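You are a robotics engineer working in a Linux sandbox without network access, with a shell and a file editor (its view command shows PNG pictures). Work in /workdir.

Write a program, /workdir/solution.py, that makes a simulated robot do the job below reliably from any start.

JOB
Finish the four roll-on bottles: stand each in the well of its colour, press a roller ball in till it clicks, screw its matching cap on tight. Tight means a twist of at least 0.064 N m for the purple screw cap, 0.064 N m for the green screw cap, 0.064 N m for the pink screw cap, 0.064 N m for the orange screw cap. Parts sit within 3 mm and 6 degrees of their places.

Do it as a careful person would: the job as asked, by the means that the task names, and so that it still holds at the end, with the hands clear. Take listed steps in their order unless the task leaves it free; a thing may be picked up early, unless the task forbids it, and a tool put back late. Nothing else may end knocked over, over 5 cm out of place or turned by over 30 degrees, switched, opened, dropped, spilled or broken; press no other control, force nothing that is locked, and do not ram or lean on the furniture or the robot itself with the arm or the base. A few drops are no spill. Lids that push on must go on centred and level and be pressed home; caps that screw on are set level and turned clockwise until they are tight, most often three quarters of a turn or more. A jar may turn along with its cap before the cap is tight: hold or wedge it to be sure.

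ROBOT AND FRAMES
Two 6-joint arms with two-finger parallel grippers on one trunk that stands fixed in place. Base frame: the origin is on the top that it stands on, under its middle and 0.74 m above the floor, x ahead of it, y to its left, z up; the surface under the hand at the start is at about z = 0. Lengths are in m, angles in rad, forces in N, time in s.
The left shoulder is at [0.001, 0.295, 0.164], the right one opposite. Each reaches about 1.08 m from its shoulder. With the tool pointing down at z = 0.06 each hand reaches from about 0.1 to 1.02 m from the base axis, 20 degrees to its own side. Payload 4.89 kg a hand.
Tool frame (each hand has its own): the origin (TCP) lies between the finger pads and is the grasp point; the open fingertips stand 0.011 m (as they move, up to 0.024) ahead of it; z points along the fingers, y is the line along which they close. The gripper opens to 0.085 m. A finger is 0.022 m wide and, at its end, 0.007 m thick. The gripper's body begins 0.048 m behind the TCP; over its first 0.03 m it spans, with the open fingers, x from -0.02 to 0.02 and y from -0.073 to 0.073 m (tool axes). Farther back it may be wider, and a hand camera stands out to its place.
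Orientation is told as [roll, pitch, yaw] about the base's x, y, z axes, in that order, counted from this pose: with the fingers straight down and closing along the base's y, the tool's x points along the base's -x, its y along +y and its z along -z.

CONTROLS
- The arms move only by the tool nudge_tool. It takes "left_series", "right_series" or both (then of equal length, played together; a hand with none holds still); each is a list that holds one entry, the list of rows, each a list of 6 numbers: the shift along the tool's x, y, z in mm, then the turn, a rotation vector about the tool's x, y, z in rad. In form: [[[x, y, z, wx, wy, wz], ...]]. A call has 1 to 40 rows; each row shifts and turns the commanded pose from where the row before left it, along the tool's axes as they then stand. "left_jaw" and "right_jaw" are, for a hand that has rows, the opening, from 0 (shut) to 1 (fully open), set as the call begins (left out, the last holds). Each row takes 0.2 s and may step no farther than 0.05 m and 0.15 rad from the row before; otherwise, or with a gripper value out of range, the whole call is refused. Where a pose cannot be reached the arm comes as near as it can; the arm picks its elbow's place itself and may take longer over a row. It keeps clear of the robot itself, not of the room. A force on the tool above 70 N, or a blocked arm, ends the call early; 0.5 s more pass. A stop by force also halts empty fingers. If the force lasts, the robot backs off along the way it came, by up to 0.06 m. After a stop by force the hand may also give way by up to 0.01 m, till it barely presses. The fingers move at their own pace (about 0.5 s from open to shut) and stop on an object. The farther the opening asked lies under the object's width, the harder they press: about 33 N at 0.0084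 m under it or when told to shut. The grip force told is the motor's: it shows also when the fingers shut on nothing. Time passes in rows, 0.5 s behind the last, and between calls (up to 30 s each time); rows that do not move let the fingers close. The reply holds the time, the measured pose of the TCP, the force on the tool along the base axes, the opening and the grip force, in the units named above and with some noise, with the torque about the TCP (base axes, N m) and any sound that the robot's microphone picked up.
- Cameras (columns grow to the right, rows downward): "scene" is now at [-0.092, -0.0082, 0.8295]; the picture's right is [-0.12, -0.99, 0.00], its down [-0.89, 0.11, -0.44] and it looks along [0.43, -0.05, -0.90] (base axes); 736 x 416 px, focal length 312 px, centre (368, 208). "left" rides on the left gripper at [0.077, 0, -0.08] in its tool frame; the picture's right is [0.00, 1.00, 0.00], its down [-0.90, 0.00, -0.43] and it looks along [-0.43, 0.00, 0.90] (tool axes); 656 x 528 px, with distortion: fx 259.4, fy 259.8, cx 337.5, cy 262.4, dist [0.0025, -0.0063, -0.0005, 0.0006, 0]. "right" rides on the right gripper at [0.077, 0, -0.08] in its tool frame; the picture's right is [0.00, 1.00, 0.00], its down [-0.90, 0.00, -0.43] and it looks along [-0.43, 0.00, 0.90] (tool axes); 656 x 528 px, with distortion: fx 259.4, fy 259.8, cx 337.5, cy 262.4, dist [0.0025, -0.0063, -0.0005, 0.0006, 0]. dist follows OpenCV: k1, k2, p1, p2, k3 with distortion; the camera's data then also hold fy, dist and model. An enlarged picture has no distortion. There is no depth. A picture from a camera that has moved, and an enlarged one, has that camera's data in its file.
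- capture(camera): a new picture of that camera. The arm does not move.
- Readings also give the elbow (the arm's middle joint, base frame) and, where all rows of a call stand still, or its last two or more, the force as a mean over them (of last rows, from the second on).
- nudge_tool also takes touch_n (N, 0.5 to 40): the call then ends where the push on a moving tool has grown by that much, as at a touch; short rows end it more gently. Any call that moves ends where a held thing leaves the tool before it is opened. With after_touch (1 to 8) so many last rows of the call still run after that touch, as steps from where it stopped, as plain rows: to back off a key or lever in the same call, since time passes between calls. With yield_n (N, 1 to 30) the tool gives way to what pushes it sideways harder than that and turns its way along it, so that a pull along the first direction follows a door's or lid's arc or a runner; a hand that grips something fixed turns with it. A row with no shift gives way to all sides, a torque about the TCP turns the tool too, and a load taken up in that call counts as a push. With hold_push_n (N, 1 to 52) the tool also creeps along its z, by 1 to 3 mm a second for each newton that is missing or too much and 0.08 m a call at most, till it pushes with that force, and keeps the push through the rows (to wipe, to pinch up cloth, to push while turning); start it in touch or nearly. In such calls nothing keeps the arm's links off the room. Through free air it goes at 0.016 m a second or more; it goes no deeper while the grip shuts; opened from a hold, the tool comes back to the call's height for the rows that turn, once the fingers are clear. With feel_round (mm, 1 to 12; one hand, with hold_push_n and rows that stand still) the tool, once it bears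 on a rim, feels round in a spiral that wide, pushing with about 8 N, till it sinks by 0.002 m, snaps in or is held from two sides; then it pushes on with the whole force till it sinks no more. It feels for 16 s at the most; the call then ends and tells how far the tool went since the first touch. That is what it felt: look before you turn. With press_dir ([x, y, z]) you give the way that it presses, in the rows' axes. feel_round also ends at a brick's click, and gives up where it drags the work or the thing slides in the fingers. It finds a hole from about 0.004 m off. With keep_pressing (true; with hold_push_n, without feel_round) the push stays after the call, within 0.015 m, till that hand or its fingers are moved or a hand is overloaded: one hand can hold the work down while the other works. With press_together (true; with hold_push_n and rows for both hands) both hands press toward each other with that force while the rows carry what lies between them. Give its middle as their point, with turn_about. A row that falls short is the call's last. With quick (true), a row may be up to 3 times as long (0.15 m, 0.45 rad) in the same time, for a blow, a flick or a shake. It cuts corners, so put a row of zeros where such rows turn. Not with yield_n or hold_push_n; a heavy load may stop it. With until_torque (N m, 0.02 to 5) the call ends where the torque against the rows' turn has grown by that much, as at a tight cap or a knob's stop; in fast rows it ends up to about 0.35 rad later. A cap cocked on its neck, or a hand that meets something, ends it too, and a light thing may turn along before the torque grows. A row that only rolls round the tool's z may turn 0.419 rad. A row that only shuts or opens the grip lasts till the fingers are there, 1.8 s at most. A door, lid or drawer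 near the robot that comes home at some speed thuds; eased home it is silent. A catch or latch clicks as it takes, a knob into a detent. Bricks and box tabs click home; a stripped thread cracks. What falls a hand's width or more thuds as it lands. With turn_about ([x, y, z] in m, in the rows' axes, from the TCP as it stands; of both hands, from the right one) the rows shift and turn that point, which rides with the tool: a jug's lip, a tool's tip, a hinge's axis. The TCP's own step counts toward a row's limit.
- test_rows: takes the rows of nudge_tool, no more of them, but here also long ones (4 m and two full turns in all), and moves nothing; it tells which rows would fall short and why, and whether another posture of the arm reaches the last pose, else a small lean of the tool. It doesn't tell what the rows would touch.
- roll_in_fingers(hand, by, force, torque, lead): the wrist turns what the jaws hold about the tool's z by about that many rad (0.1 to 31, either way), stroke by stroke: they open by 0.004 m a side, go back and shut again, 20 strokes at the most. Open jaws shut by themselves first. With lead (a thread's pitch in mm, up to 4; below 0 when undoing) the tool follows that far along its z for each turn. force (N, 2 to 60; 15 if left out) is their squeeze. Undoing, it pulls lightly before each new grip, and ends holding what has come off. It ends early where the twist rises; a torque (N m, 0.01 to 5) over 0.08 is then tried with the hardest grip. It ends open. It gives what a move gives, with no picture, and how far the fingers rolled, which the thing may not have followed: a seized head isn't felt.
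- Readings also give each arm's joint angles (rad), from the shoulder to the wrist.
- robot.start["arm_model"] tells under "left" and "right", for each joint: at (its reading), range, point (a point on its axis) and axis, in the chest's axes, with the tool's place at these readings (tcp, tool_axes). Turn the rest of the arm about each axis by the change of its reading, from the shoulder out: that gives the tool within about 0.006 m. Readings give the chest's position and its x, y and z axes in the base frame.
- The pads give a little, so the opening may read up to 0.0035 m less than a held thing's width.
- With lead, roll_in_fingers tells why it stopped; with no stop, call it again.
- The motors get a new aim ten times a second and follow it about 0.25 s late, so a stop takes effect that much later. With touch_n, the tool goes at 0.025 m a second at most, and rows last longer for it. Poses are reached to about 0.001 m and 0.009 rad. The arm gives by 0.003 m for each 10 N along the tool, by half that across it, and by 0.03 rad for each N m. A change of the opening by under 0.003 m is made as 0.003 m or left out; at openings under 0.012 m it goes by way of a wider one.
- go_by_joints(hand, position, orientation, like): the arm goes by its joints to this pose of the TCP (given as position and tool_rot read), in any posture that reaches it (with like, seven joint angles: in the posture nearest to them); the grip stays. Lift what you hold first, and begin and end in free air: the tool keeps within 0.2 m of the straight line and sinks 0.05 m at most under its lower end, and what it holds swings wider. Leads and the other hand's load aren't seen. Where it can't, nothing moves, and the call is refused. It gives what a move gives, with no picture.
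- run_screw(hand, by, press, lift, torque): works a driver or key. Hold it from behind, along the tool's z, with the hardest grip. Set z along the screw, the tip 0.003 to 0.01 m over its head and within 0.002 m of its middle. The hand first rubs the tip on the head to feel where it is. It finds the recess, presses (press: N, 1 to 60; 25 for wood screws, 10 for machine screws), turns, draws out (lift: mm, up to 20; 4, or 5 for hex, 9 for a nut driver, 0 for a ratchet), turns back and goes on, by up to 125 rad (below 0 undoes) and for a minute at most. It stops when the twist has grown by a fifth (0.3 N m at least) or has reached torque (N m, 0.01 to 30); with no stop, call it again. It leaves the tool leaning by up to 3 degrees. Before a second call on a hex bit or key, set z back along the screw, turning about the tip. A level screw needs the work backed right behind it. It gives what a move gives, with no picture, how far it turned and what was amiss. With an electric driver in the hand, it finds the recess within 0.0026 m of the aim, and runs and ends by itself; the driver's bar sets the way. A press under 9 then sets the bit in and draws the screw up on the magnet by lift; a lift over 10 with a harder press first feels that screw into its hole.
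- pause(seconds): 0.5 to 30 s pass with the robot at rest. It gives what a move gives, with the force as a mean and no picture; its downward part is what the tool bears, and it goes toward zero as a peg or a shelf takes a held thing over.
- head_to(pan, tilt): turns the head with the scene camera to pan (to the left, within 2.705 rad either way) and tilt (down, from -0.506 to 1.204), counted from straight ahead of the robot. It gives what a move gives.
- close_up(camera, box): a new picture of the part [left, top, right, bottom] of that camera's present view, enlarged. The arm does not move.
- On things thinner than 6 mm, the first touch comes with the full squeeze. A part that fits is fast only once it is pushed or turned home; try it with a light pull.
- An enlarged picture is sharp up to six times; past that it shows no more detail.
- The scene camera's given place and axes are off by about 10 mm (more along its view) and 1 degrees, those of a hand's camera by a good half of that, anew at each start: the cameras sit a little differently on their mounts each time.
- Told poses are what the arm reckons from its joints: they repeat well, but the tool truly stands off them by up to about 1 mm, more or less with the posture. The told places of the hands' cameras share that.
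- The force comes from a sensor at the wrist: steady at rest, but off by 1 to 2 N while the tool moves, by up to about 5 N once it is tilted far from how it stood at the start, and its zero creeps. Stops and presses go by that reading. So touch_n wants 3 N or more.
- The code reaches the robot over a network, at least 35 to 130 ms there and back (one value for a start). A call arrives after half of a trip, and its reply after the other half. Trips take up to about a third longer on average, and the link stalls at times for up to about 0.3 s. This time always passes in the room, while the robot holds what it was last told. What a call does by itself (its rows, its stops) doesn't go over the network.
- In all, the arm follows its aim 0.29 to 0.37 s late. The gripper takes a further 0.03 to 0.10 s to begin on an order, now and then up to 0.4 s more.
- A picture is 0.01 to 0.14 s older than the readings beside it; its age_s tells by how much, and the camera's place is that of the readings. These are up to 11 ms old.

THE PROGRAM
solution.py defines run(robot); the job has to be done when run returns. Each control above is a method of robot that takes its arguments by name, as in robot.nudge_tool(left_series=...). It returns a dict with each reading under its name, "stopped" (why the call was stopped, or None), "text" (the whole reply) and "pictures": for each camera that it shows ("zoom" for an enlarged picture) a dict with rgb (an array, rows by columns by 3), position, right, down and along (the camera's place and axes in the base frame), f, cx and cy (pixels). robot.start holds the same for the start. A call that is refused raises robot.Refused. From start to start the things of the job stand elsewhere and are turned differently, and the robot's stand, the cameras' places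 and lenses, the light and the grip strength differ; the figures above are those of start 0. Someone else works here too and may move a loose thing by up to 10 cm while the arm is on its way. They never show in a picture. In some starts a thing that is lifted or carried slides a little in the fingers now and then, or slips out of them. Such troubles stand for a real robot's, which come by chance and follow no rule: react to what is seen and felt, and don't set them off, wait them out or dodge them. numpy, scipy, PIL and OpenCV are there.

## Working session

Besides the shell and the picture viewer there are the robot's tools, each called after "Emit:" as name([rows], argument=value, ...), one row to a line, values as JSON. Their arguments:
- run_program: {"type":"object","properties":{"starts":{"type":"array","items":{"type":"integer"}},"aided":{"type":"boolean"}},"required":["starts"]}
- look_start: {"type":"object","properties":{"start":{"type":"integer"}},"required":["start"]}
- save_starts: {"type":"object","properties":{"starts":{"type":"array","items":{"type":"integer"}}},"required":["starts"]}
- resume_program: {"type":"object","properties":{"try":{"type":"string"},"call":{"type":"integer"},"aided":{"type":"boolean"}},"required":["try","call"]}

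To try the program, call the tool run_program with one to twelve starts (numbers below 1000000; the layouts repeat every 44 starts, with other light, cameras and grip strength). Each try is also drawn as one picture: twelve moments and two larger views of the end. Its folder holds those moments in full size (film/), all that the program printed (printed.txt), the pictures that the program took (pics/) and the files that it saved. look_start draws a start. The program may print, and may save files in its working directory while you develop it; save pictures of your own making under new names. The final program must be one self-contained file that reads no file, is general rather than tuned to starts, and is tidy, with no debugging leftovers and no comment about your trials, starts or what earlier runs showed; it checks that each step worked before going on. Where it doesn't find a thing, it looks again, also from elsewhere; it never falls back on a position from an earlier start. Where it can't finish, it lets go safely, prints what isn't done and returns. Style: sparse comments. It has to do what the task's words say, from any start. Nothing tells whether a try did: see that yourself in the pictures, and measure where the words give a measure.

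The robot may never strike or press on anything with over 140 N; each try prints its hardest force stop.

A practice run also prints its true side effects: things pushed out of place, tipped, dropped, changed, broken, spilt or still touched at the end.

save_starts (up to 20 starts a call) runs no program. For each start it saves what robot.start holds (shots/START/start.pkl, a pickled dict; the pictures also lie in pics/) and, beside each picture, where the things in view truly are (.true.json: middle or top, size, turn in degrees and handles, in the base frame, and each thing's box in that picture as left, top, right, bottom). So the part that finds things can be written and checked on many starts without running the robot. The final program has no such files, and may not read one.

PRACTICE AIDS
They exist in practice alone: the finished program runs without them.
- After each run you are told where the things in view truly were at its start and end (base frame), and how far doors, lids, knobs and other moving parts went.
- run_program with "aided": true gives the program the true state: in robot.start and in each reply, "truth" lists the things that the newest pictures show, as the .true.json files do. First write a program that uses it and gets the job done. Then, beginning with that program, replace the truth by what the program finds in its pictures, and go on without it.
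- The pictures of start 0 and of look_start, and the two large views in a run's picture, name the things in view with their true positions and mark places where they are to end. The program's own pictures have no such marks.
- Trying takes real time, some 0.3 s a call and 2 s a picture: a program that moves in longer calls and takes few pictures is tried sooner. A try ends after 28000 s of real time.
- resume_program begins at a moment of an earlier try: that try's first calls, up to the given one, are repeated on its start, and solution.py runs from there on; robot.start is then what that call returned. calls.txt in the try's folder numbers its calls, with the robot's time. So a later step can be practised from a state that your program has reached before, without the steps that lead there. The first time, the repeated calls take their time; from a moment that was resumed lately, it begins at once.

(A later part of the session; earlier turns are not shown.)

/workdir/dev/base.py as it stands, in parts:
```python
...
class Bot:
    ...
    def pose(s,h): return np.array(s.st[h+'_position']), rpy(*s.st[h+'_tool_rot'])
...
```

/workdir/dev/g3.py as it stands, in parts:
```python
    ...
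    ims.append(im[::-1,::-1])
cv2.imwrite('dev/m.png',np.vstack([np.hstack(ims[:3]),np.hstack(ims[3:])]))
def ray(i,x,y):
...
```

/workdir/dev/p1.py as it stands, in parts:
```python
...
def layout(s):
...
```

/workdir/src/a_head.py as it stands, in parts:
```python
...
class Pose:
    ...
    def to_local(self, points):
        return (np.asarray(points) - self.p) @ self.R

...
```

```bash
cd /workdir; cat dev/base.py dev/c2.py dev/layouts.py; cat dev/p1.py | head -60; ls runs/018_start45 runs/018_start45/pics | head -80
```

```text
import time, pickle
import numpy as np, cv2
from scipy.spatial.transform import Rotation as Rot
R0=np.diag([-1.,1,-1])
def rpy(r,p,y): return Rot.from_euler('xyz',[r,p,y]).as_matrix()@R0
class Bot:
    def __init__(s,robot):
        s.r=robot; s.last=robot.start; s.n=0
    def call(s,name,**k):
        t=time.time()
        s.last=getattr(s.r,name)(**k); s.n+=1
        print('#',s.n,name,'real',round(time.time()-t,2),'t',s.last.get('t'),'pics',list(s.last.get('pictures',{})),'stopped',s.last['stopped'])
        if 'left_position' in s.last: s.state=s.last
        return s.last
    @property
    def st(s): return getattr(s,'state',s.r.start)
    def pose(s,h): return np.array(s.st[h+'_position']), rpy(*s.st[h+'_tool_rot'])
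    def rows(s,p,R,way,step=0.04,turn=0.13):
        rows=[]
        for q,Q in way:
            q=np.array(q,float)
            rv=Rot.from_matrix(R.T@Q).as_rotvec()
            n=max(1,int(np.ceil(max(np.linalg.norm(q-p)/step,np.linalg.norm(rv)/turn))))
            for i in range(n):
                Ri=R@Rot.from_rotvec(rv*i/n).as_matrix()
                rows.append([float(v) for v in np.r_[Ri.T@(q-p)/n*1000,rv/n]])
            p,R=q,Q
        return rows
    def move(s,h,*way,jaw=None,step=0.04,turn=0.13,**k):
        rows=s.rows(*s.pose(h),way,step,turn)
        if jaw is not None: k[h+'_jaw']=min(1,jaw/0.085)
        for i in range(0,len(rows),40):
            o=s.call('nudge_tool',**{h+'_series':[rows[i:i+40]]},**k)
            if o['stopped']: break
        p,R=s.pose(h)
        print('   err mm',np.round((p-way[-1][0])*1000,1),'rot',np.round(Rot.from_matrix(R@way[-1][1].T).as_rotvec(),4),'F',o[h+'_force'],'T',o[h+'_ft_torque'],'w',o[h+'_width'],o[h+'_gripper_force'])
        return o
    def jaw(s,h,w,n=1):
        o=s.call('nudge_tool',**{h+'_series':[[[0]*6]*n],h+'_jaw':min(1,w/0.085)})
        print('   F',o[h+'_force'],'w',o[h+'_width'],o[h+'_gripper_force'])
        return o
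def proj(c,P):
    d=np.asarray(P)-c['position']
    z=d@c['along']
    return np.stack([c['cx']+c['f']*(d@c['right'])/z,c['cy']+c.get('fy',c['f'])*(d@c['down'])/z],-1)
def zoom(b,cam,c,P,half):
    u,v=proj(c,P)
    return b.call('close_up',camera=cam,box=[int(u-half),int(v-half),int(u+half),int(v+half)])['pictures']['zoom']
def find(T,name): return [t for t in T if name in t['name']]
def down(b,h,d,n=4,step=0.002,**k):
    p,R=b.pose(h)
    o=b.move(h,(p-[0,0,d],R),step=step,touch_n=n,**k)
    print('   at',o[h+'_position'],[l for l in o['text'].split('\n') if not l.startswith(('left','right','chest','head','t:'))],[k for k in o if not k.startswith(('left','right'))])
    return o
def fine(b,h,p,R):
    b.move(h,(np.array(p),R)); b.move(h,(np.array(p),R))
def say(o): print('   SAY',[l for l in o['text'].split('\n') if not l.startswith(('left','right','chest','head'))])
def lookat(P,d,az,el):
    # tool pose whose camera, d away at bearing az and elevation el, sees P above the fingers
    ray=-np.array([np.cos(az)*np.cos(el),np.sin(az)*np.cos(el),np.sin(el)])
    R=rpy(0,0,az+np.pi)@Rot.from_rotvec([0,-(np.pi/2-el)+0.2,0]).as_matrix()
    return np.array(P)-ray*d-R@[0.077,0,-0.08],R
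def snap(b,h,P,half=50):
    c=b.call('capture',camera=h)['pictures'][h]
    return zoom(b,h,c,P,half)
def tcpshot(b,h): return b.call('close_up',camera=h,box=[270,230,405,345])['pictures']['zoom']
from scipy.optimize import least_squares
MOUNT0={'right':np.r_[0.007e-3,0.0684e-3,-1.1184e-3,np.radians([0.435,-0.3113,-0.1858])],'left':np.r_[-5.2466e-3,1.7297e-3,6.3603e-3,np.radians([0.3082,0.3942,0.1763])]}
def cam(c,m):
    A=np.stack([c['right'],c['down'],c['along']],1); U,_,V=np.linalg.svd(A);A=U@V
    d=dict(c); d['position']=c['position']+A@m[:3]; A=A@Rot.from_rotvec(m[3:6]).as_matrix()
    d['right'],d['down'],d['along']=A.T
    return d
def cmask(rgb,k):
    hsv=cv2.cvtColor(cv2.GaussianBlur(rgb,(0,0),1),cv2.COLOR_RGB2HSV);H,S,Vv=[hsv[...,i].astype(int) for i in range(3)]
    return {'purple':(H>122)&(H<145)&(S>100),'green':(H>40)&(H<75)&(S>80),'pink':(H>145)&(H<178)&(S>60),'orange':(H>6)&(H<22)&(S>180)}[k]
DIRS=np.stack([np.cos(np.arange(48)*np.pi/24),np.sin(np.arange(48)*np.pi/24)],1)
def cyl(p,ax,r=.012,l=.031):
    e=np.cross(ax,[0.3,0.2,1.]);e/=np.linalg.norm(e);f=np.cross(ax,e);t=np.arange(64)*np.pi/32
    ring=r*(np.cos(t)[:,None]*e+np.sin(t)[:,None]*f)
    return np.r_[p+ring+ax*l/2,p+ring-ax*l/2]
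def capfit(c,k,p0):
    q=proj(c,p0)
    cs=[x[:,0]+.5 for x in cv2.findContours(cmask(c['rgb'],k).astype(np.uint8),0,1)[0] if cv2.contourArea(x)>500]
    C=min(cs,key=lambda x:np.linalg.norm(x.mean(0)-q)); h=(C@DIRS.T).max(0)+.5
    f=lambda x:(proj(c,cyl(np.r_[x[:2],p0[2]],np.array([np.cos(x[2]),np.sin(x[2]),0])))@DIRS.T).max(0)-h
    s=min((least_squares(f,np.r_[p0[:2],a],loss='soft_l1',x_scale=[.001,.001,.1]) for a in(0,.8,1.6,2.4)),key=lambda s:s.cost)
    print('capfit',s.x,np.median(abs(s.fun)),np.median(s.fun))
    return np.r_[s.x[:2],p0[2]],s.x[2]
def yt(yaw,tilt): return rpy(0,tilt,yaw)
import sys; sys.path.insert(0,'dev')
from base import *
from scipy.optimize import least_squares
from scipy.ndimage import map_coordinates, gaussian_filter
np.set_printoptions(suppress=True,precision=4,linewidth=200)
L=pickle.load(open(sys.argv[1] if len(sys.argv)>1 else 'runs/007_start0/cal0.pkl','rb'))
G0=np.array([56,46,16,-28,29,0.0,0.0])
def model(G,n=9):
    pitch,lw,lh,ly,ww,lz,wy=G
    P=[];T=[];K=[]
    t=np.linspace(-.38,.38,n)
    for i in range(4):
        x=(i-1.5)*pitch
        for k,(cx,cy,w,h,z) in enumerate([(x,ly,lw,lh,lz),(x,wy,ww,ww,0)]):
            for s in(-1,1):
                P+=[[cx+a*w,cy+s*h/2,z] for a in t];T+=[[1,0,0]]*n;K+=[k]*n
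                P+=[[cx+s*w/2,cy+a*h,z] for a in t];T+=[[0,1,0]]*n;K+=[k]*n
    for s in(-1,1):
        P+=[[s*120,a*80,0] for a in t];T+=[[0,1,0]]*n;K+=[2]*n
    return np.array(P)/1000,np.array(T,float),np.array(K)
def cam(c,m):
    A=np.stack([c['right'],c['down'],c['along']],1); U,_,V=np.linalg.svd(A);A=U@V
    d=dict(c); d['position']=c['position']+A@m[:3]; A=A@Rot.from_rotvec(m[3:6]).as_matrix()
    d['right'],d['down'],d['along']=A.T
    if len(m)>6: d['f']=c['f']*(1+m[6])
    return d
def world(b,P): return P@Rot.from_rotvec([0,0,b[3]]).as_matrix().T+b[:3]
def measure(c,b,G,r):
    P,T,K=model(G); uv=proj(c,world(b,P)); t=proj(c,world(b,P+T*1e-4))-uv; t/=np.linalg.norm(t,axis=1)[:,None]; n=t[:,::-1]*[1,-1]
    s=np.arange(-r,r+.01,.25); im=(c['rgb']/255.)
    S=uv[:,None,None]+s[None,:,None,None]*n[:,None,None]+np.array([-1,0,1])[None,None,:,None]*t[:,None,None]-.5
    pr=np.stack([map_coordinates(im[...,k],[S[...,1],S[...,0]],order=1).mean(2) for k in range(3)],-1)
    g=np.linalg.norm(gaussian_filter(pr,(0,3,0),order=(0,1,0)),axis=2)
    j=g[:,1:-1].argmax(1)+1; i=np.arange(len(j)); a,m,e=g[i,j-1],g[i,j],g[i,j+1]
    off=s[j]+.25*np.clip((a-e)/(2*(a-2*m+e)-1e-12),-1,1)
    ok=(uv[:,0]>r+2)&(uv[:,0]<654-r)&(uv[:,1]>r+2)&(uv[:,1]<525-r)&(m>.004)&(abs(off)<r-.6)
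    return uv+off[:,None]*n,n,ok,K
for h in('right','left'):
    V=[l['zoom'] for l in L if l['h']==h]
    b=np.array([.294,-.034,.048,np.radians(-75)]);m=np.zeros(7);G=G0.copy()
    def cents(c):
        hsv=cv2.cvtColor(c['rgb'],cv2.COLOR_RGB2HSV);H,S,Vv=[hsv[...,i].astype(int) for i in range(3)];out=[]
        for i,mk in enumerate([(H>120)&(H<140)&(S>100),(H>45)&(H<75)&(S>80),(H>145)&(H<170)&(S>60),(H>8)&(H<22)&(S>190)]):
            p=proj(c,world(b,np.array([(i-1.5)*.056,-.028,0])))
            cs=[cv2.moments(cv2.convexHull(k)) for k in cv2.findContours(mk.astype(np.uint8),cv2.RETR_EXTERNAL,cv2.CHAIN_APPROX_SIMPLE)[0] if cv2.contourArea(k)>800]
            cs=[np.array([k['m10'],k['m01']])/k['m00'] for k in cs]
            out.append(min(cs,key=lambda q:np.linalg.norm(q-p)))
        return np.array(out)
    C=[cents(c) for c in V]; LP=np.array([[(i-1.5)*.056,-.028,0] for i in range(4)])
    s=least_squares(lambda x:np.concatenate([(proj(cam(c,x[4:]),world(x[:4],LP))-k).ravel() for c,k in zip(V,C)]),np.r_[b,m[:6]],loss='cauchy',x_scale='jac');b=s.x[:4];m[:6]=s.x[4:]
    for it,r in enumerate((6,5,4,3,3)):
        M=[measure(cam(c,m),b,G,r) for c in V]
        def unpack(x): return x[:4],np.r_[x[4:10],0],(np.r_[56,x[11:15],0,0] if it>2 else G0)
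        def res(x,sep=False):
            b,m,G=unpack(x);P=world(b,model(G)[0])
            R=[((proj(cam(c,m),P)-q)*n).sum(1)[ok&((K==0)|(it>2))] for c,(q,n,ok,K) in zip(V,M)]
            return R if sep else np.concatenate(R)
        s=least_squares(res,np.r_[b,m,G[1:5]],loss='soft_l1',f_scale=.3,x_scale='jac'); b,m,G=unpack(s.x)
    print(h,'block',b[:3]*1000,np.degrees(b[3]),'mount mm',m[:3]*1000,'deg',np.degrees(m[3:6]),'f',m[6],'G',G)
    print('  rms',[round(float(np.median(abs(r))),2) for r in res(s.x,True)])
    for c,(q,n,ok,K) in zip(V,M):
        def r2(x):
            return ((proj(cam(c,m),world(b+x,model(G)[0]))-q)*n).sum(1)[ok&(K<2)]
        s2=least_squares(r2,np.zeros(4),loss='soft_l1',f_scale=.3,x_scale='jac'); print('   ',(s2.x*1000).round(2),np.median(abs(s2.fun)).round(2))
import json,glob,sys,pickle
import numpy as np, cv2
def things(s):
    out=[]
    for c in ('scene','left','right'):
        for t in json.load(open(f'/workdir/shots/{s}/pics/000_{c}.true.json'))['things']:
            if not any(o['name']==t['name'] and o['centre']==t['centre'] for o in out): out.append(t)
    return out
if __name__=='__main__':
    tiles=[]
    for s in range(44):
        T=things(s)
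        d=pickle.load(open(f'/workdir/shots/{s}/start.pkl','rb'))
        im=np.full((300,480,3),255,np.uint8)
        def px(x,y): return (int(240-y*400),int(290-x*400))
        col={'lav':(200,50,130),'pur':(200,50,130),'min':(50,160,50),'gre':(50,160,50),'ros':(200,120,255),'pin':(200,120,255),'ora':(0,130,255)}
        def rect(t,c,sz=None,fill=False):
            a=np.radians(t['yaw']);u=np.array([np.cos(a),np.sin(a)]);v=np.array([-u[1],u[0]]);sx,sy=(sz or t['size'][:2])
            P=[px(*(np.array(t['centre'][:2])+u*i*sx/2+v*j*sy/2)) for i,j in((1,1),(1,-1),(-1,-1),(-1,1))]
            if fill: cv2.fillPoly(im,[np.array(P)],c)
            else: cv2.polylines(im,[np.array(P)],True,c,1)
        line=f'{s:2d} '
        for t in T:
            n=t['name']
            if 'board' in n or 'block' in n or 'leaflet' in n: rect(t,(90,90,90))
            elif 'ball' in n: cv2.circle(im,px(*t['centre'][:2]),3,(0,0,0),-1)
            elif 'bottle' in n:
                rect(t,col[n[:3]],fill=True) if t['tilt']<10 else cv2.circle(im,px(*t['centre'][:2]),14,col[n[:3]],2)
                line+=f" B{t['tilt']:<3d}{'T' if t['foot_top_z'][0]<0.005 else ' '}"
            elif 'cap' in n:
                cv2.circle(im,px(*t['centre'][:2]),5,col[n[:3]],-1 if 80<t['tilt']<100 else 1)
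                line+=f" C{t['tilt']:<3d}{'T' if t['centre'][2]<0.02 else ' '}"
        for h in('left','right'): cv2.drawMarker(im,px(*d[h+'_position'][:2]),(255,0,0),cv2.MARKER_CROSS,10)
        cv2.drawMarker(im,px(0,0),(0,0,0),cv2.MARKER_CROSS,10)
        cv2.putText(im,str(s),(5,20),0,0.7,(0,0,0),2)
        tiles.append(im); print(line, len(T), d['left_position'], d['right_position'], d['chest position'], d['head pan, tilt'])
    for k in range(3):
        t=tiles[k*16:k*16+16]
        while len(t)<16:t.append(np.zeros_like(tiles[0]))
        cv2.imwrite(f'/workdir/dev/lay{k}.png',np.vstack([np.hstack(t[i*4:i*4+4]) for i in range(4)]))
import sys,time; sys.path.insert(0,'dev')
exec(open('src/a_head.py').read()+open('src/b_plan.py').read())
from layouts import things as truth
IDX={'lav':0,'pur':0,'min':1,'gre':1,'ros':2,'pin':2,'ora':3}
def layout(s):
    T=truth(s)
    balls=sorted([t for t in T if 'ball' in t['name']],key=lambda t:-t['centre'][1])
    site=flat_pose(0,0,0,np.radians(balls[0]['yaw'])); site.p=np.array(balls[0]['centre'])-site.R@SOCKETS[0]; site.p[2]=0
    out=[]
    for t in T:
        n=t['name']
        if 'oil bottle' in n or 'cap' in n.split():
            k='bottle' if 'bottle' in n else 'cap'; a=np.radians(t['yaw'])
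            if t['tilt']<45: P=flat_pose(*t['centre'],a)
            elif t['tilt']>135: P=Pose(np.array(t['centre']),turn('x',np.pi))
            else: P=lying_pose(*t['centre'],a+np.pi/2)
            if k=='bottle': P.p[2]=t['foot_top_z'][0]+(0.0355 if t['tilt']<45 else .0125)
            if not any(o.key==(k,IDX[n[:3]]) for o in out): out.append(Thing(k,IDX[n[:3]],P))
    out+=[Thing('ball',k,Pose(site.to_world(SOCKETS[k]),site.R)) for k in range(4)]
    return site,out
if __name__=='__main__':
  for s in map(int,sys.argv[1:]) if sys.argv[1:] else range(44):
    site,T=layout(s); line=f'{s:2d} '; t0=time.time()
    for t in T:
        obs=fixed_obstacles(site)+[thing_box(o) for o in T if o is not t and not (t.kind!='bottle' and o.kind=='bottle') and not (t.kind=='cap' and o.kind=='ball')]
        vs=[t] if t.attitude!='lying' else [replace(t,pose=Pose(t.pose.p,turn('z',a)@t.pose.R)) for a in (0,np.pi/2,np.pi,-np.pi/2)]
        line+=' '+t.kind[:2]+':'
        for v in vs:
            code='X'
            for purpose in (['seat','shift'] if v.attitude=='upright' else ['tip','shift']):
                hs=[]
                for h in SIDE:
                    o=obs+[column(OTHER[h])]
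                    G=find_grasps(h,v,purpose,o)
                    if G and (purpose=='seat' or any(find_rests(g,v,purpose,site,o) for g in G[:4])): hs.append(h)
                if hs: code={'seat':'s','tip':'t','shift':'M'}[purpose]; break
            line+=code
    print(line,len(T),round(time.time()-t0,1),flush=True)
runs/018_start45:
calls.txt
data.pkl
film
film.png
log.txt
pics
printed.txt
solution.py

runs/018_start45/pics:
000_left.json
000_left.png
000_right.json
000_right.png
000_scene.json
000_scene.png
001_zoom.json
001_zoom.png
004_right.json
004_right.png
005_zoom.json
005_zoom.png
008_right.json
008_right.png
009_zoom.json
009_zoom.png
013_right.json
013_right.png
014_zoom.json
014_zoom.png
017_right.json
017_right.png
018_zoom.json
018_zoom.png
022_right.json
022_right.png
023_zoom.json
023_zoom.png
027_right.json
027_right.png
028_zoom.json
028_zoom.png
033_right.json
033_right.png
034_zoom.json
034_zoom.png
038_right.json
038_right.png
039_zoom.json
039_zoom.png
042_right.json
042_right.png
043_zoom.json
043_zoom.png
047_right.json
047_right.png
048_zoom.json
048_zoom.png
051_right.json
051_right.png
052_zoom.json
052_zoom.png
056_right.json
056_right.png
057_zoom.json
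057_zoom.png
060_right.json
060_right.png
061_zoom.json
061_zoom.png
065_right.json
065_right.png
066_zoom.json
066_zoom.png
072_left.json
072_left.png
073_zoom.json
073_zoom.png
076_left.json
```

View /workdir/start0/pics/000_scene.png

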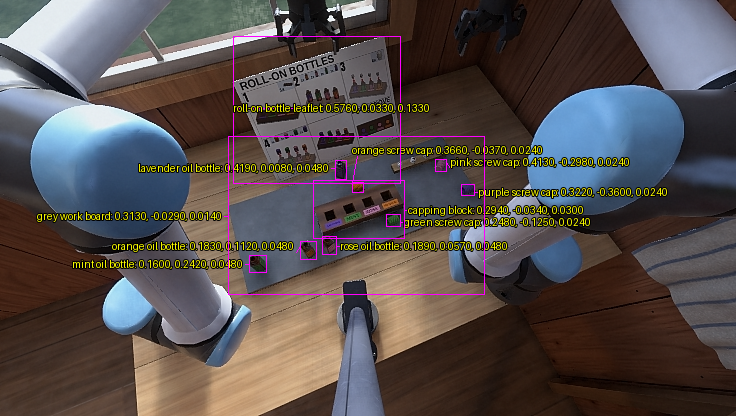

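```bash
cd /workdir; cat > dev/show.py <<'EOF'
import pickle,sys,re,cv2,numpy as np
def load(run):
    D=pickle.load(open(f'/workdir/runs/{run}/data.pkl','rb'))
    for l in D['log']:
        l['pic']['rgb']=cv2.imdecode(np.frombuffer(l['pic']['png'],np.uint8),1)
    return D
def sheet(ims,cols,w,out,labels=None):
    t=[]
    for i,im in enumerate(ims):
        h=int(w*528/656); s=min(w/im.shape[1],h/im.shape[0]); r=cv2.resize(im,None,fx=s,fy=s,interpolation=cv2.INTER_AREA)
        c=np.zeros((h,w,3),np.uint8); c[:min(h,r.shape[0]),:min(w,r.shape[1])]=r[:h,:w]
        if labels: cv2.putText(c,labels[i],(3,13),0,0.42,(0,0,0),3); cv2.putText(c,labels[i],(3,13),0,0.42,(255,255,0),1)
        t.append(c)
    while len(t)%cols: t.append(np.zeros_like(t[0]))
    cv2.imwrite(out,np.vstack([np.hstack(t[i:i+cols]) for i in range(0,len(t),cols)])[...,::-1])
if __name__=='__main__':
    L=[l for r in sys.argv[1].split(',') for l in load(r)['log'] if re.search(sys.argv[2],l['tag'])]
    print(len(L))
    sheet([l['pic']['rgb'] for l in L],int(sys.argv[3]),int(sys.argv[4]),'dev/m.png',[l['cam'][0]+' '+l['tag'] for l in L])
EOF
python3 dev/show.py 018_start45 'cal' 4 480
```

```text
16
```

View /workdir/dev/m.png

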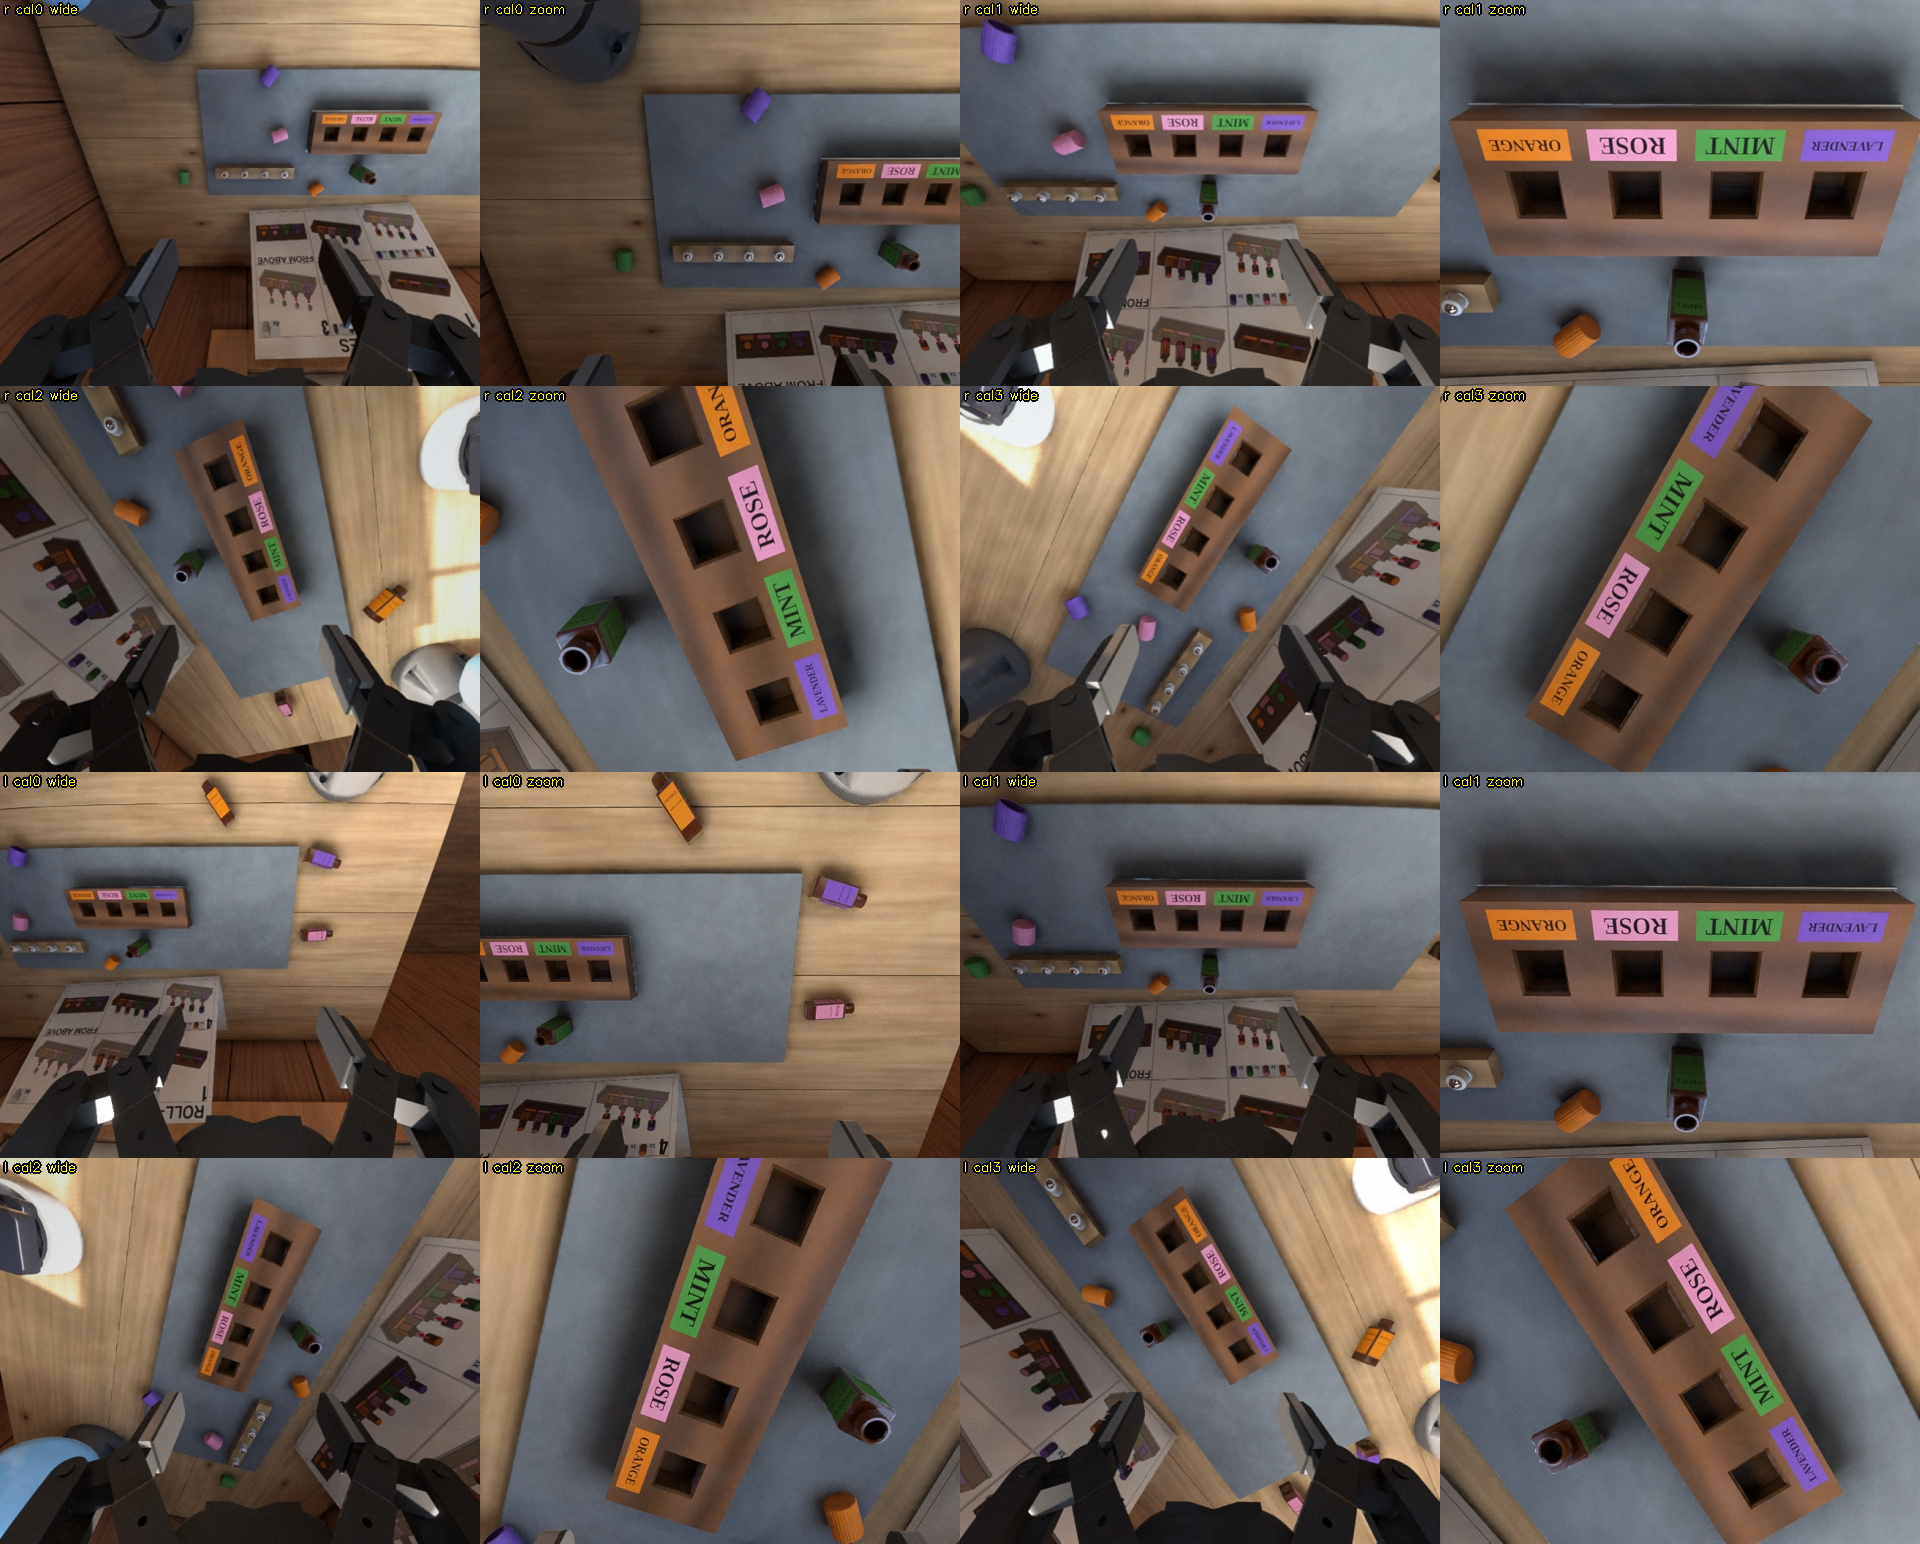

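```bash
cd /workdir; python3 dev/show.py 018_start45,018_start46,018_start71 '(look|hover).*zoom' 8 240
```

```text
49
```

View /workdir/dev/m.png

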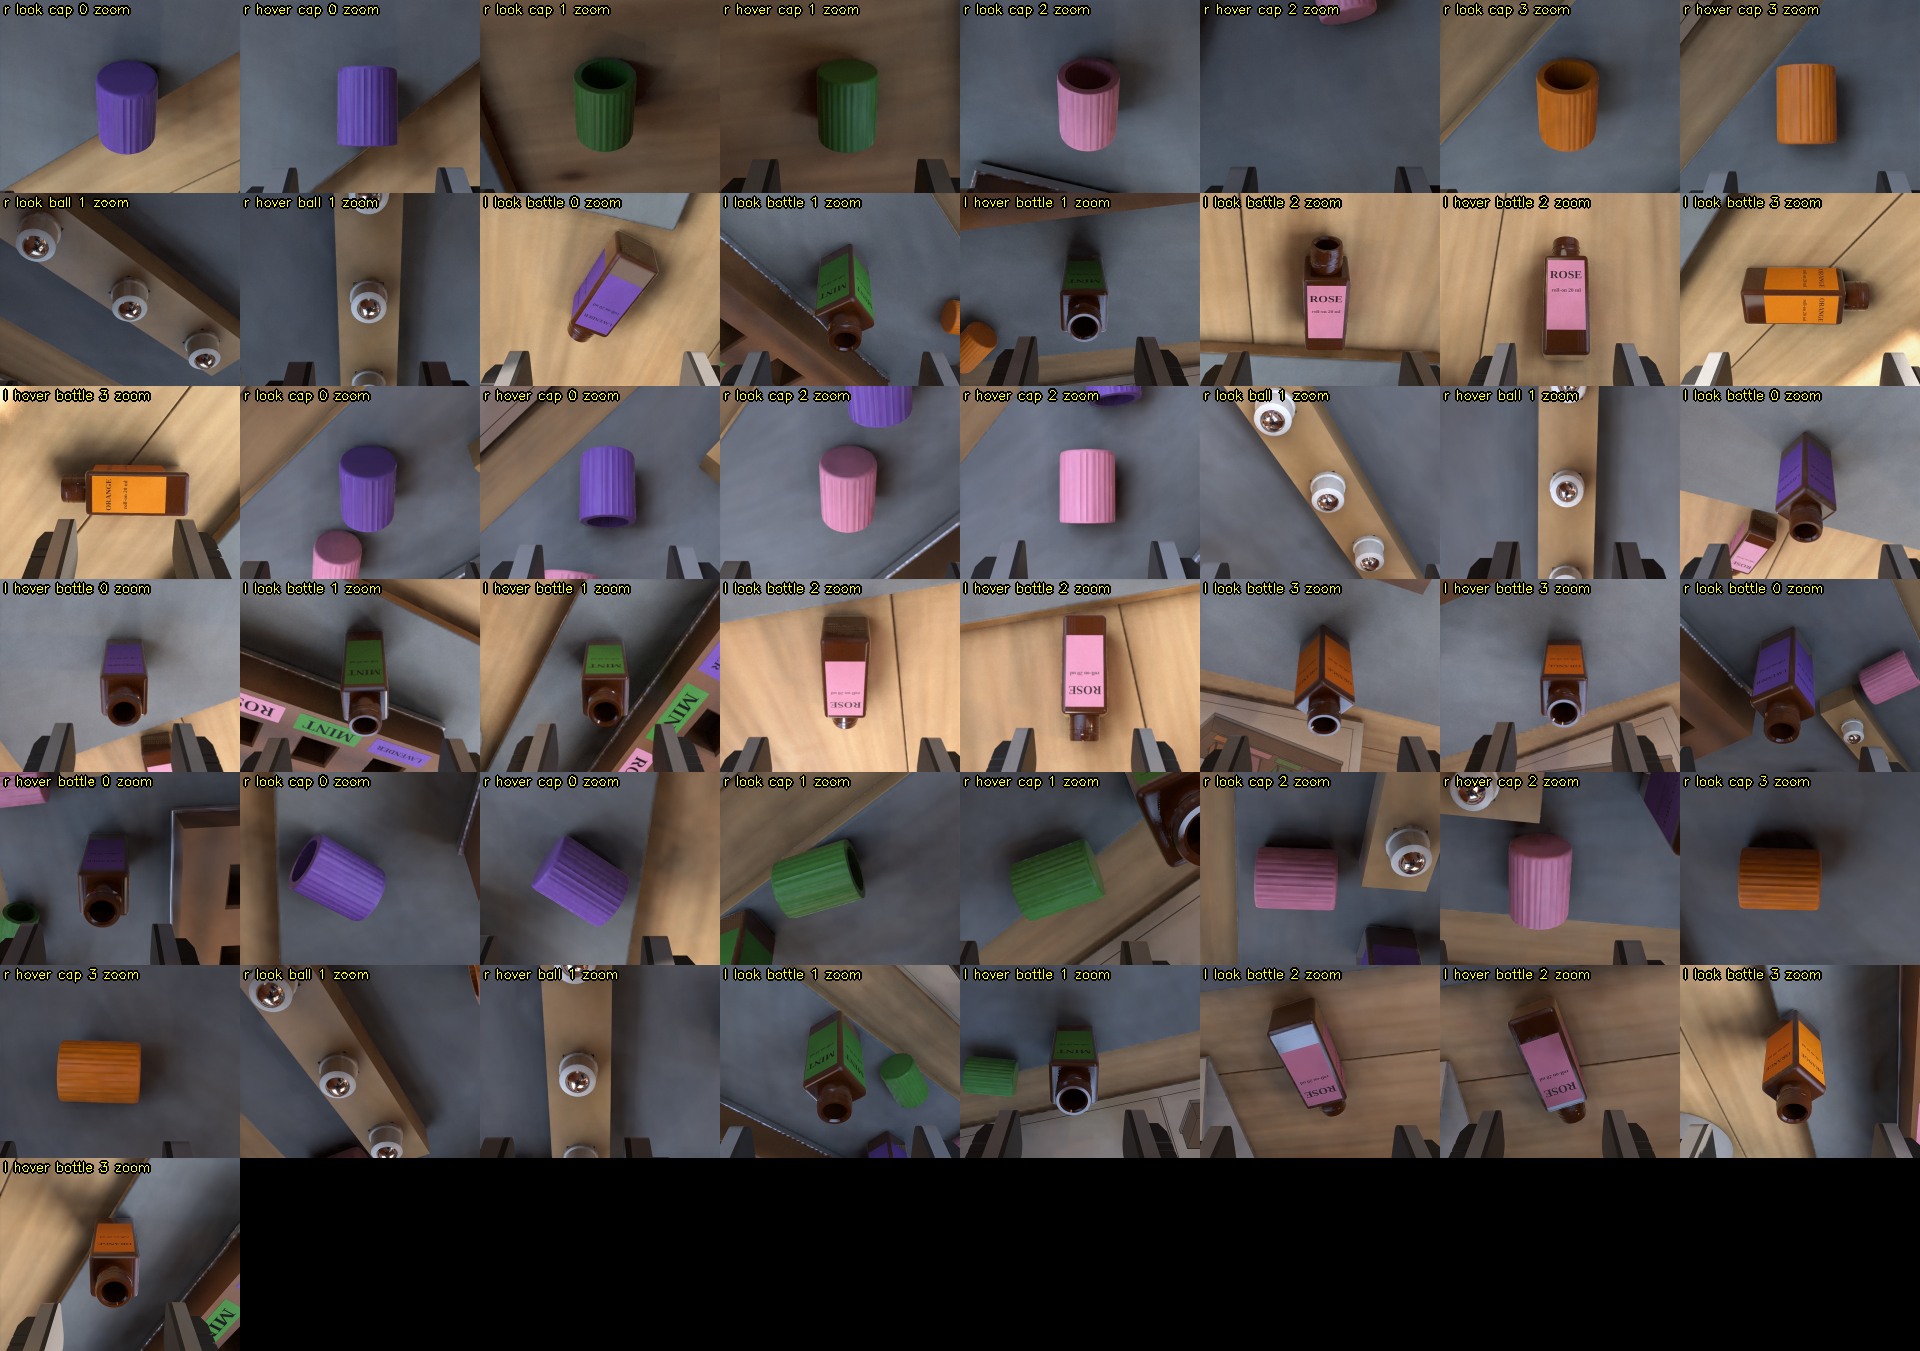

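```bash
cd /workdir; python3 - <<'EOF'
import json,glob,cv2,numpy as np,pickle
print(json.load(open('shots/1/pics/000_scene.true.json'))['things'][0])
print(sorted({t['name'] for s in range(44) for c in ('scene','left','right') for t in json.load(open(f'shots/{s}/pics/000_{c}.true.json'))['things']}))
d=pickle.load(open('shots/1/start.pkl','rb'))
print({k:(v if k!='rgb' else v.shape) for k,v in d['pictures']['left'].items()})
fs=[]
for s in list(range(47))+[88,89]:
    d=pickle.load(open(f'shots/{s}/start.pkl','rb'))
    fs.append([d['pictures'][c]['f'] for c in ('scene','left','right')]+list(d['pictures']['left']['dist'][:2])+[d['pictures']['left']['cx'],d['pictures']['left']['cy']]+list(d['head pan, tilt']))
fs=np.array(fs);print(fs.min(0),fs.max(0))
import sys; sys.path.insert(0,'dev'); sys.argv=['x']
exec(open('dev/p1.py').read().split("if __name__")[0])
P={'bottle':[],'cap':[]}
for s in range(44):
    site,T=layout(s)
    for t in T:
        if t.kind!='ball': P[t.kind].append(np.r_[site.to_local(t.pose.p)[:2],t.pose.p[:2]])
for k,v in P.items(): v=np.array(v); print(k,len(v),v.min(0).round(3),v.max(0).round(3))
EOF
```

```text
{'name': 'lavender oil bottle', 'centre': [0.228, 0.389, 0.013], 'size': [0.025, 0.025, 0.071], 'yaw': 161.0, 'tilt': 90, 'foot_top_z': [0.0, 0.025], 'box': [186, 262, 216, 277]}
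['capping block', 'green screw cap', 'grey work board', 'lavender oil bottle', 'mint oil bottle', 'orange oil bottle', 'orange screw cap', 'pink screw cap', 'purple screw cap', 'roll-on bottle leaflet', 'roller ball', 'rose oil bottle']
{'position': array([0.4082, 0.2806, 0.376 ]), 'right': array([ 3.e-04,  1.e+00, -9.e-04]), 'down': array([9.023e-01, 1.000e-04, 4.311e-01]), 'along': array([ 0.4311, -0.001 , -0.9023]), 'f': 259.4, 'cx': 337.5, 'cy': 262.4, 'fy': 259.8, 'dist': array([ 0.0025, -0.0063, -0.0005,  0.0006,  0.    ]), 'model': 'radial', 'age_s': 0.089, 'rgb': (528, 656, 3)}
[ 2.554e+02  2.594e+02  2.594e+02  2.500e-03 -6.300e-03  3.375e+02
  2.624e+02 -3.840e-01  8.520e-01] [ 3.432e+02  2.594e+02  2.594e+02  2.500e-03 -6.300e-03  3.375e+02
  2.624e+02  3.050e-01  1.241e+00]
bottle 173 [-0.446 -0.18   0.062 -0.177] [0.125 0.206 0.515 0.477]
cap 173 [-0.14  -0.243 -0.004 -0.502] [0.405 0.22  0.567 0.178]
```

```bash
cd /workdir; python3 - <<'EOF'
import sys; sys.path.insert(0,'dev')
from show import *
ims=[];lab=[]
for s in range(0,40):
    d=pickle.load(open(f'shots/{s}/start.pkl','rb'))
    ims.append(d['pictures']['left' if s%2 else 'right']['rgb']); lab.append(str(s))
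sheet(ims,8,240,'dev/m.png',lab)
EOF
```

```text
(no output)
```

View /workdir/dev/m.png

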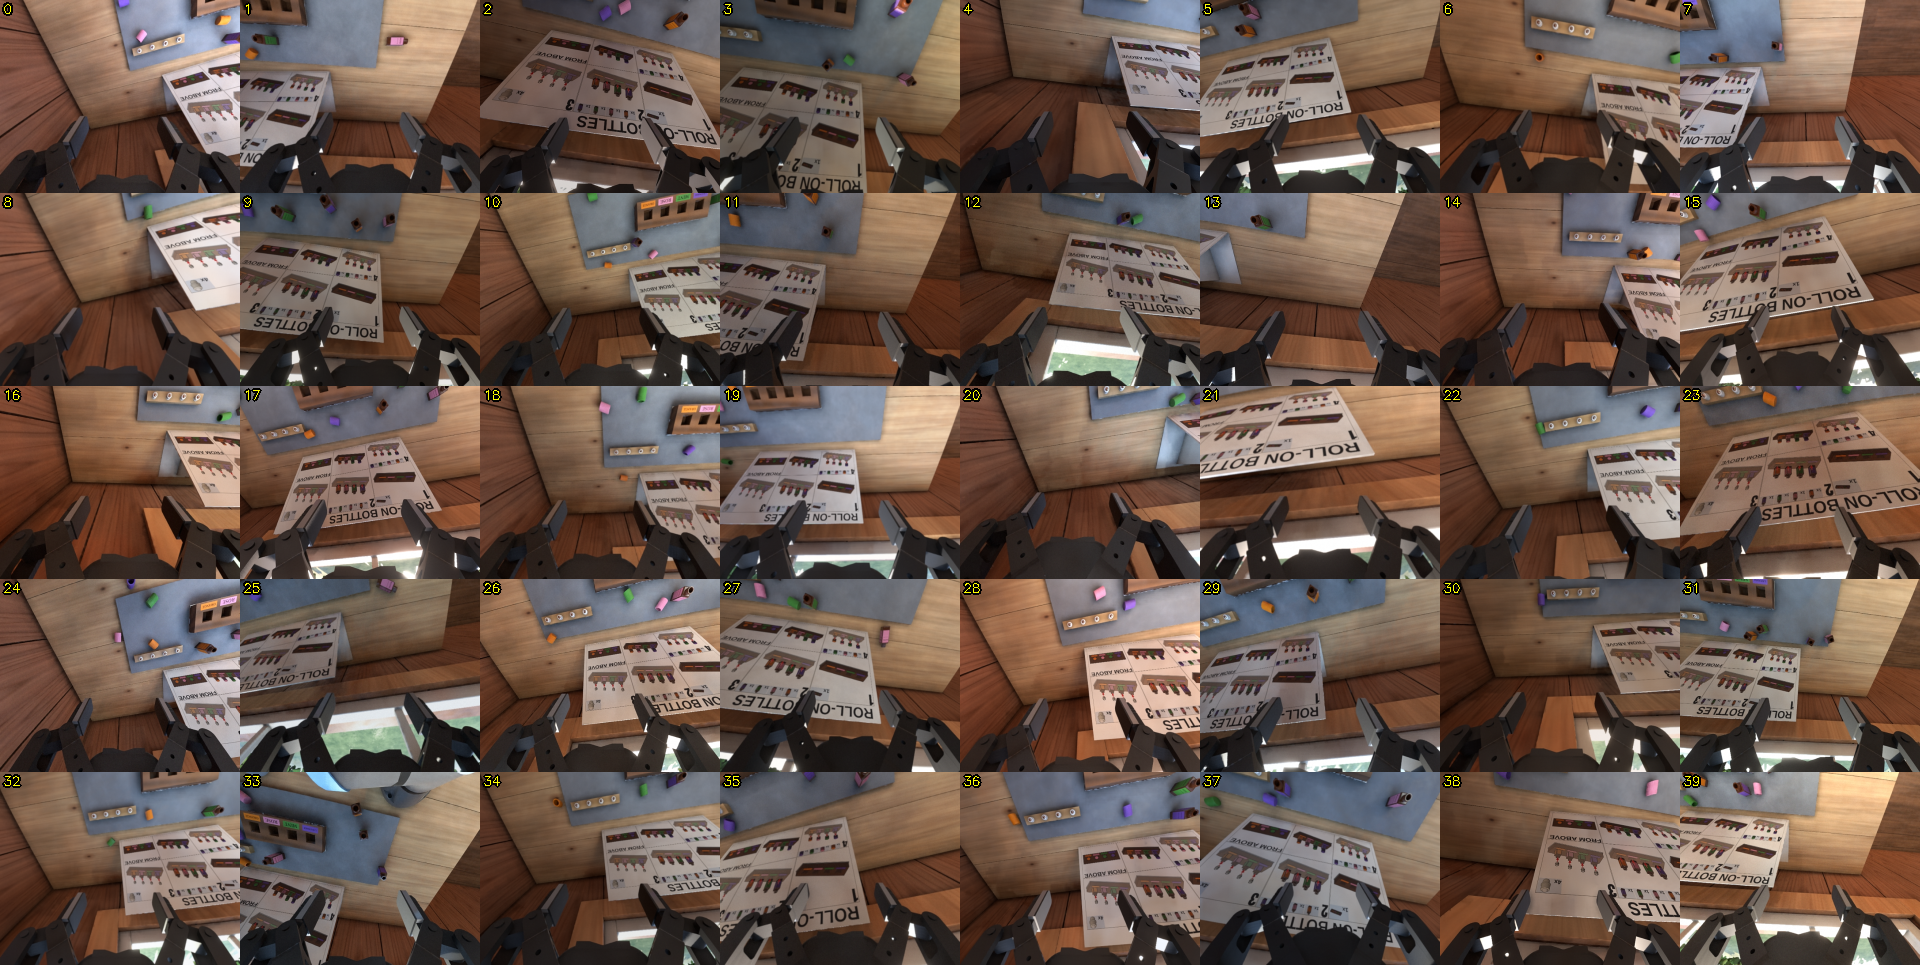

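```bash
cd /workdir; python3 - <<'EOF'
import sys,json; sys.path.insert(0,'dev')
from show import *
# hue-saturation histograms: inside thing boxes vs on the table elsewhere
H={k:np.zeros((256,256)) for k in ('cap','bottle','zoom','wide')}
def hs(rgb):
    h=cv2.cvtColor(cv2.GaussianBlur(rgb,(0,0),1),cv2.COLOR_RGB2HSV_FULL); return h
for s in list(range(47))+[88,89]:
    d=pickle.load(open(f'shots/{s}/start.pkl','rb'))
    for c in ('left','right'):
        h=hs(d['pictures'][c]['rgb'])
        for t in json.load(open(f'shots/{s}/pics/000_{c}.true.json'))['things']:
            k='cap' if 'screw' in t['name'] else 'bottle' if 'oil' in t['name'] else None
            if k:
                l,u,r,b=t['box']; m=(r-l)//4; n=(b-u)//4; p=h[max(u+n,0):b-n,max(l+m,0):r-m].reshape(-1,3); p=p[p[:,2]>25]; np.add.at(H[k],(p[:,1],p[:,0]),1)
for r in (45,46,71):
    for l in load(f'018_start{r}')['log']:
        if l['cam']!='scene' and 'zoom' in l['tag']:
            p=hs(l['pic']['rgb'])[::2,::2].reshape(-1,3); p=p[p[:,2]>25]; np.add.at(H['zoom' if 'cal' not in l['tag'] else 'wide'],(p[:,1],p[:,0]),1)
ims=[]
for k,v in H.items():
    g=np.log1p(v); g=(255*g/g.max()).astype(np.uint8); g=cv2.applyColorMap(np.roll(g,30,1),cv2.COLORMAP_JET); g=cv2.resize(g,None,fx=3,fy=2,interpolation=0)
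    for x in range(0,360,20):
        X=int((x*256/360+30)%256*3); cv2.line(g,(X,0),(X,512),(90,90,90),1); cv2.putText(g,str(x),(X,12),0,.4,(255,255,255))
    for y in range(1,10): cv2.line(g,(0,int(y*51.2)),(768,int(y*51.2)),(90,90,90),1); cv2.putText(g,str(y/10),(0,int(y*51.2)),0,.4,(255,255,255))
    cv2.putText(g,k,(300,40),0,1,(255,255,255)); ims.append(g)
cv2.imwrite('dev/m.png',np.vstack([np.hstack(ims[:2]),np.hstack(ims[2:])]))
EOF
```

```text
Traceback (most recent call last):
  File "<stdin>", line 14, in <module>
KeyError: 'box'
```

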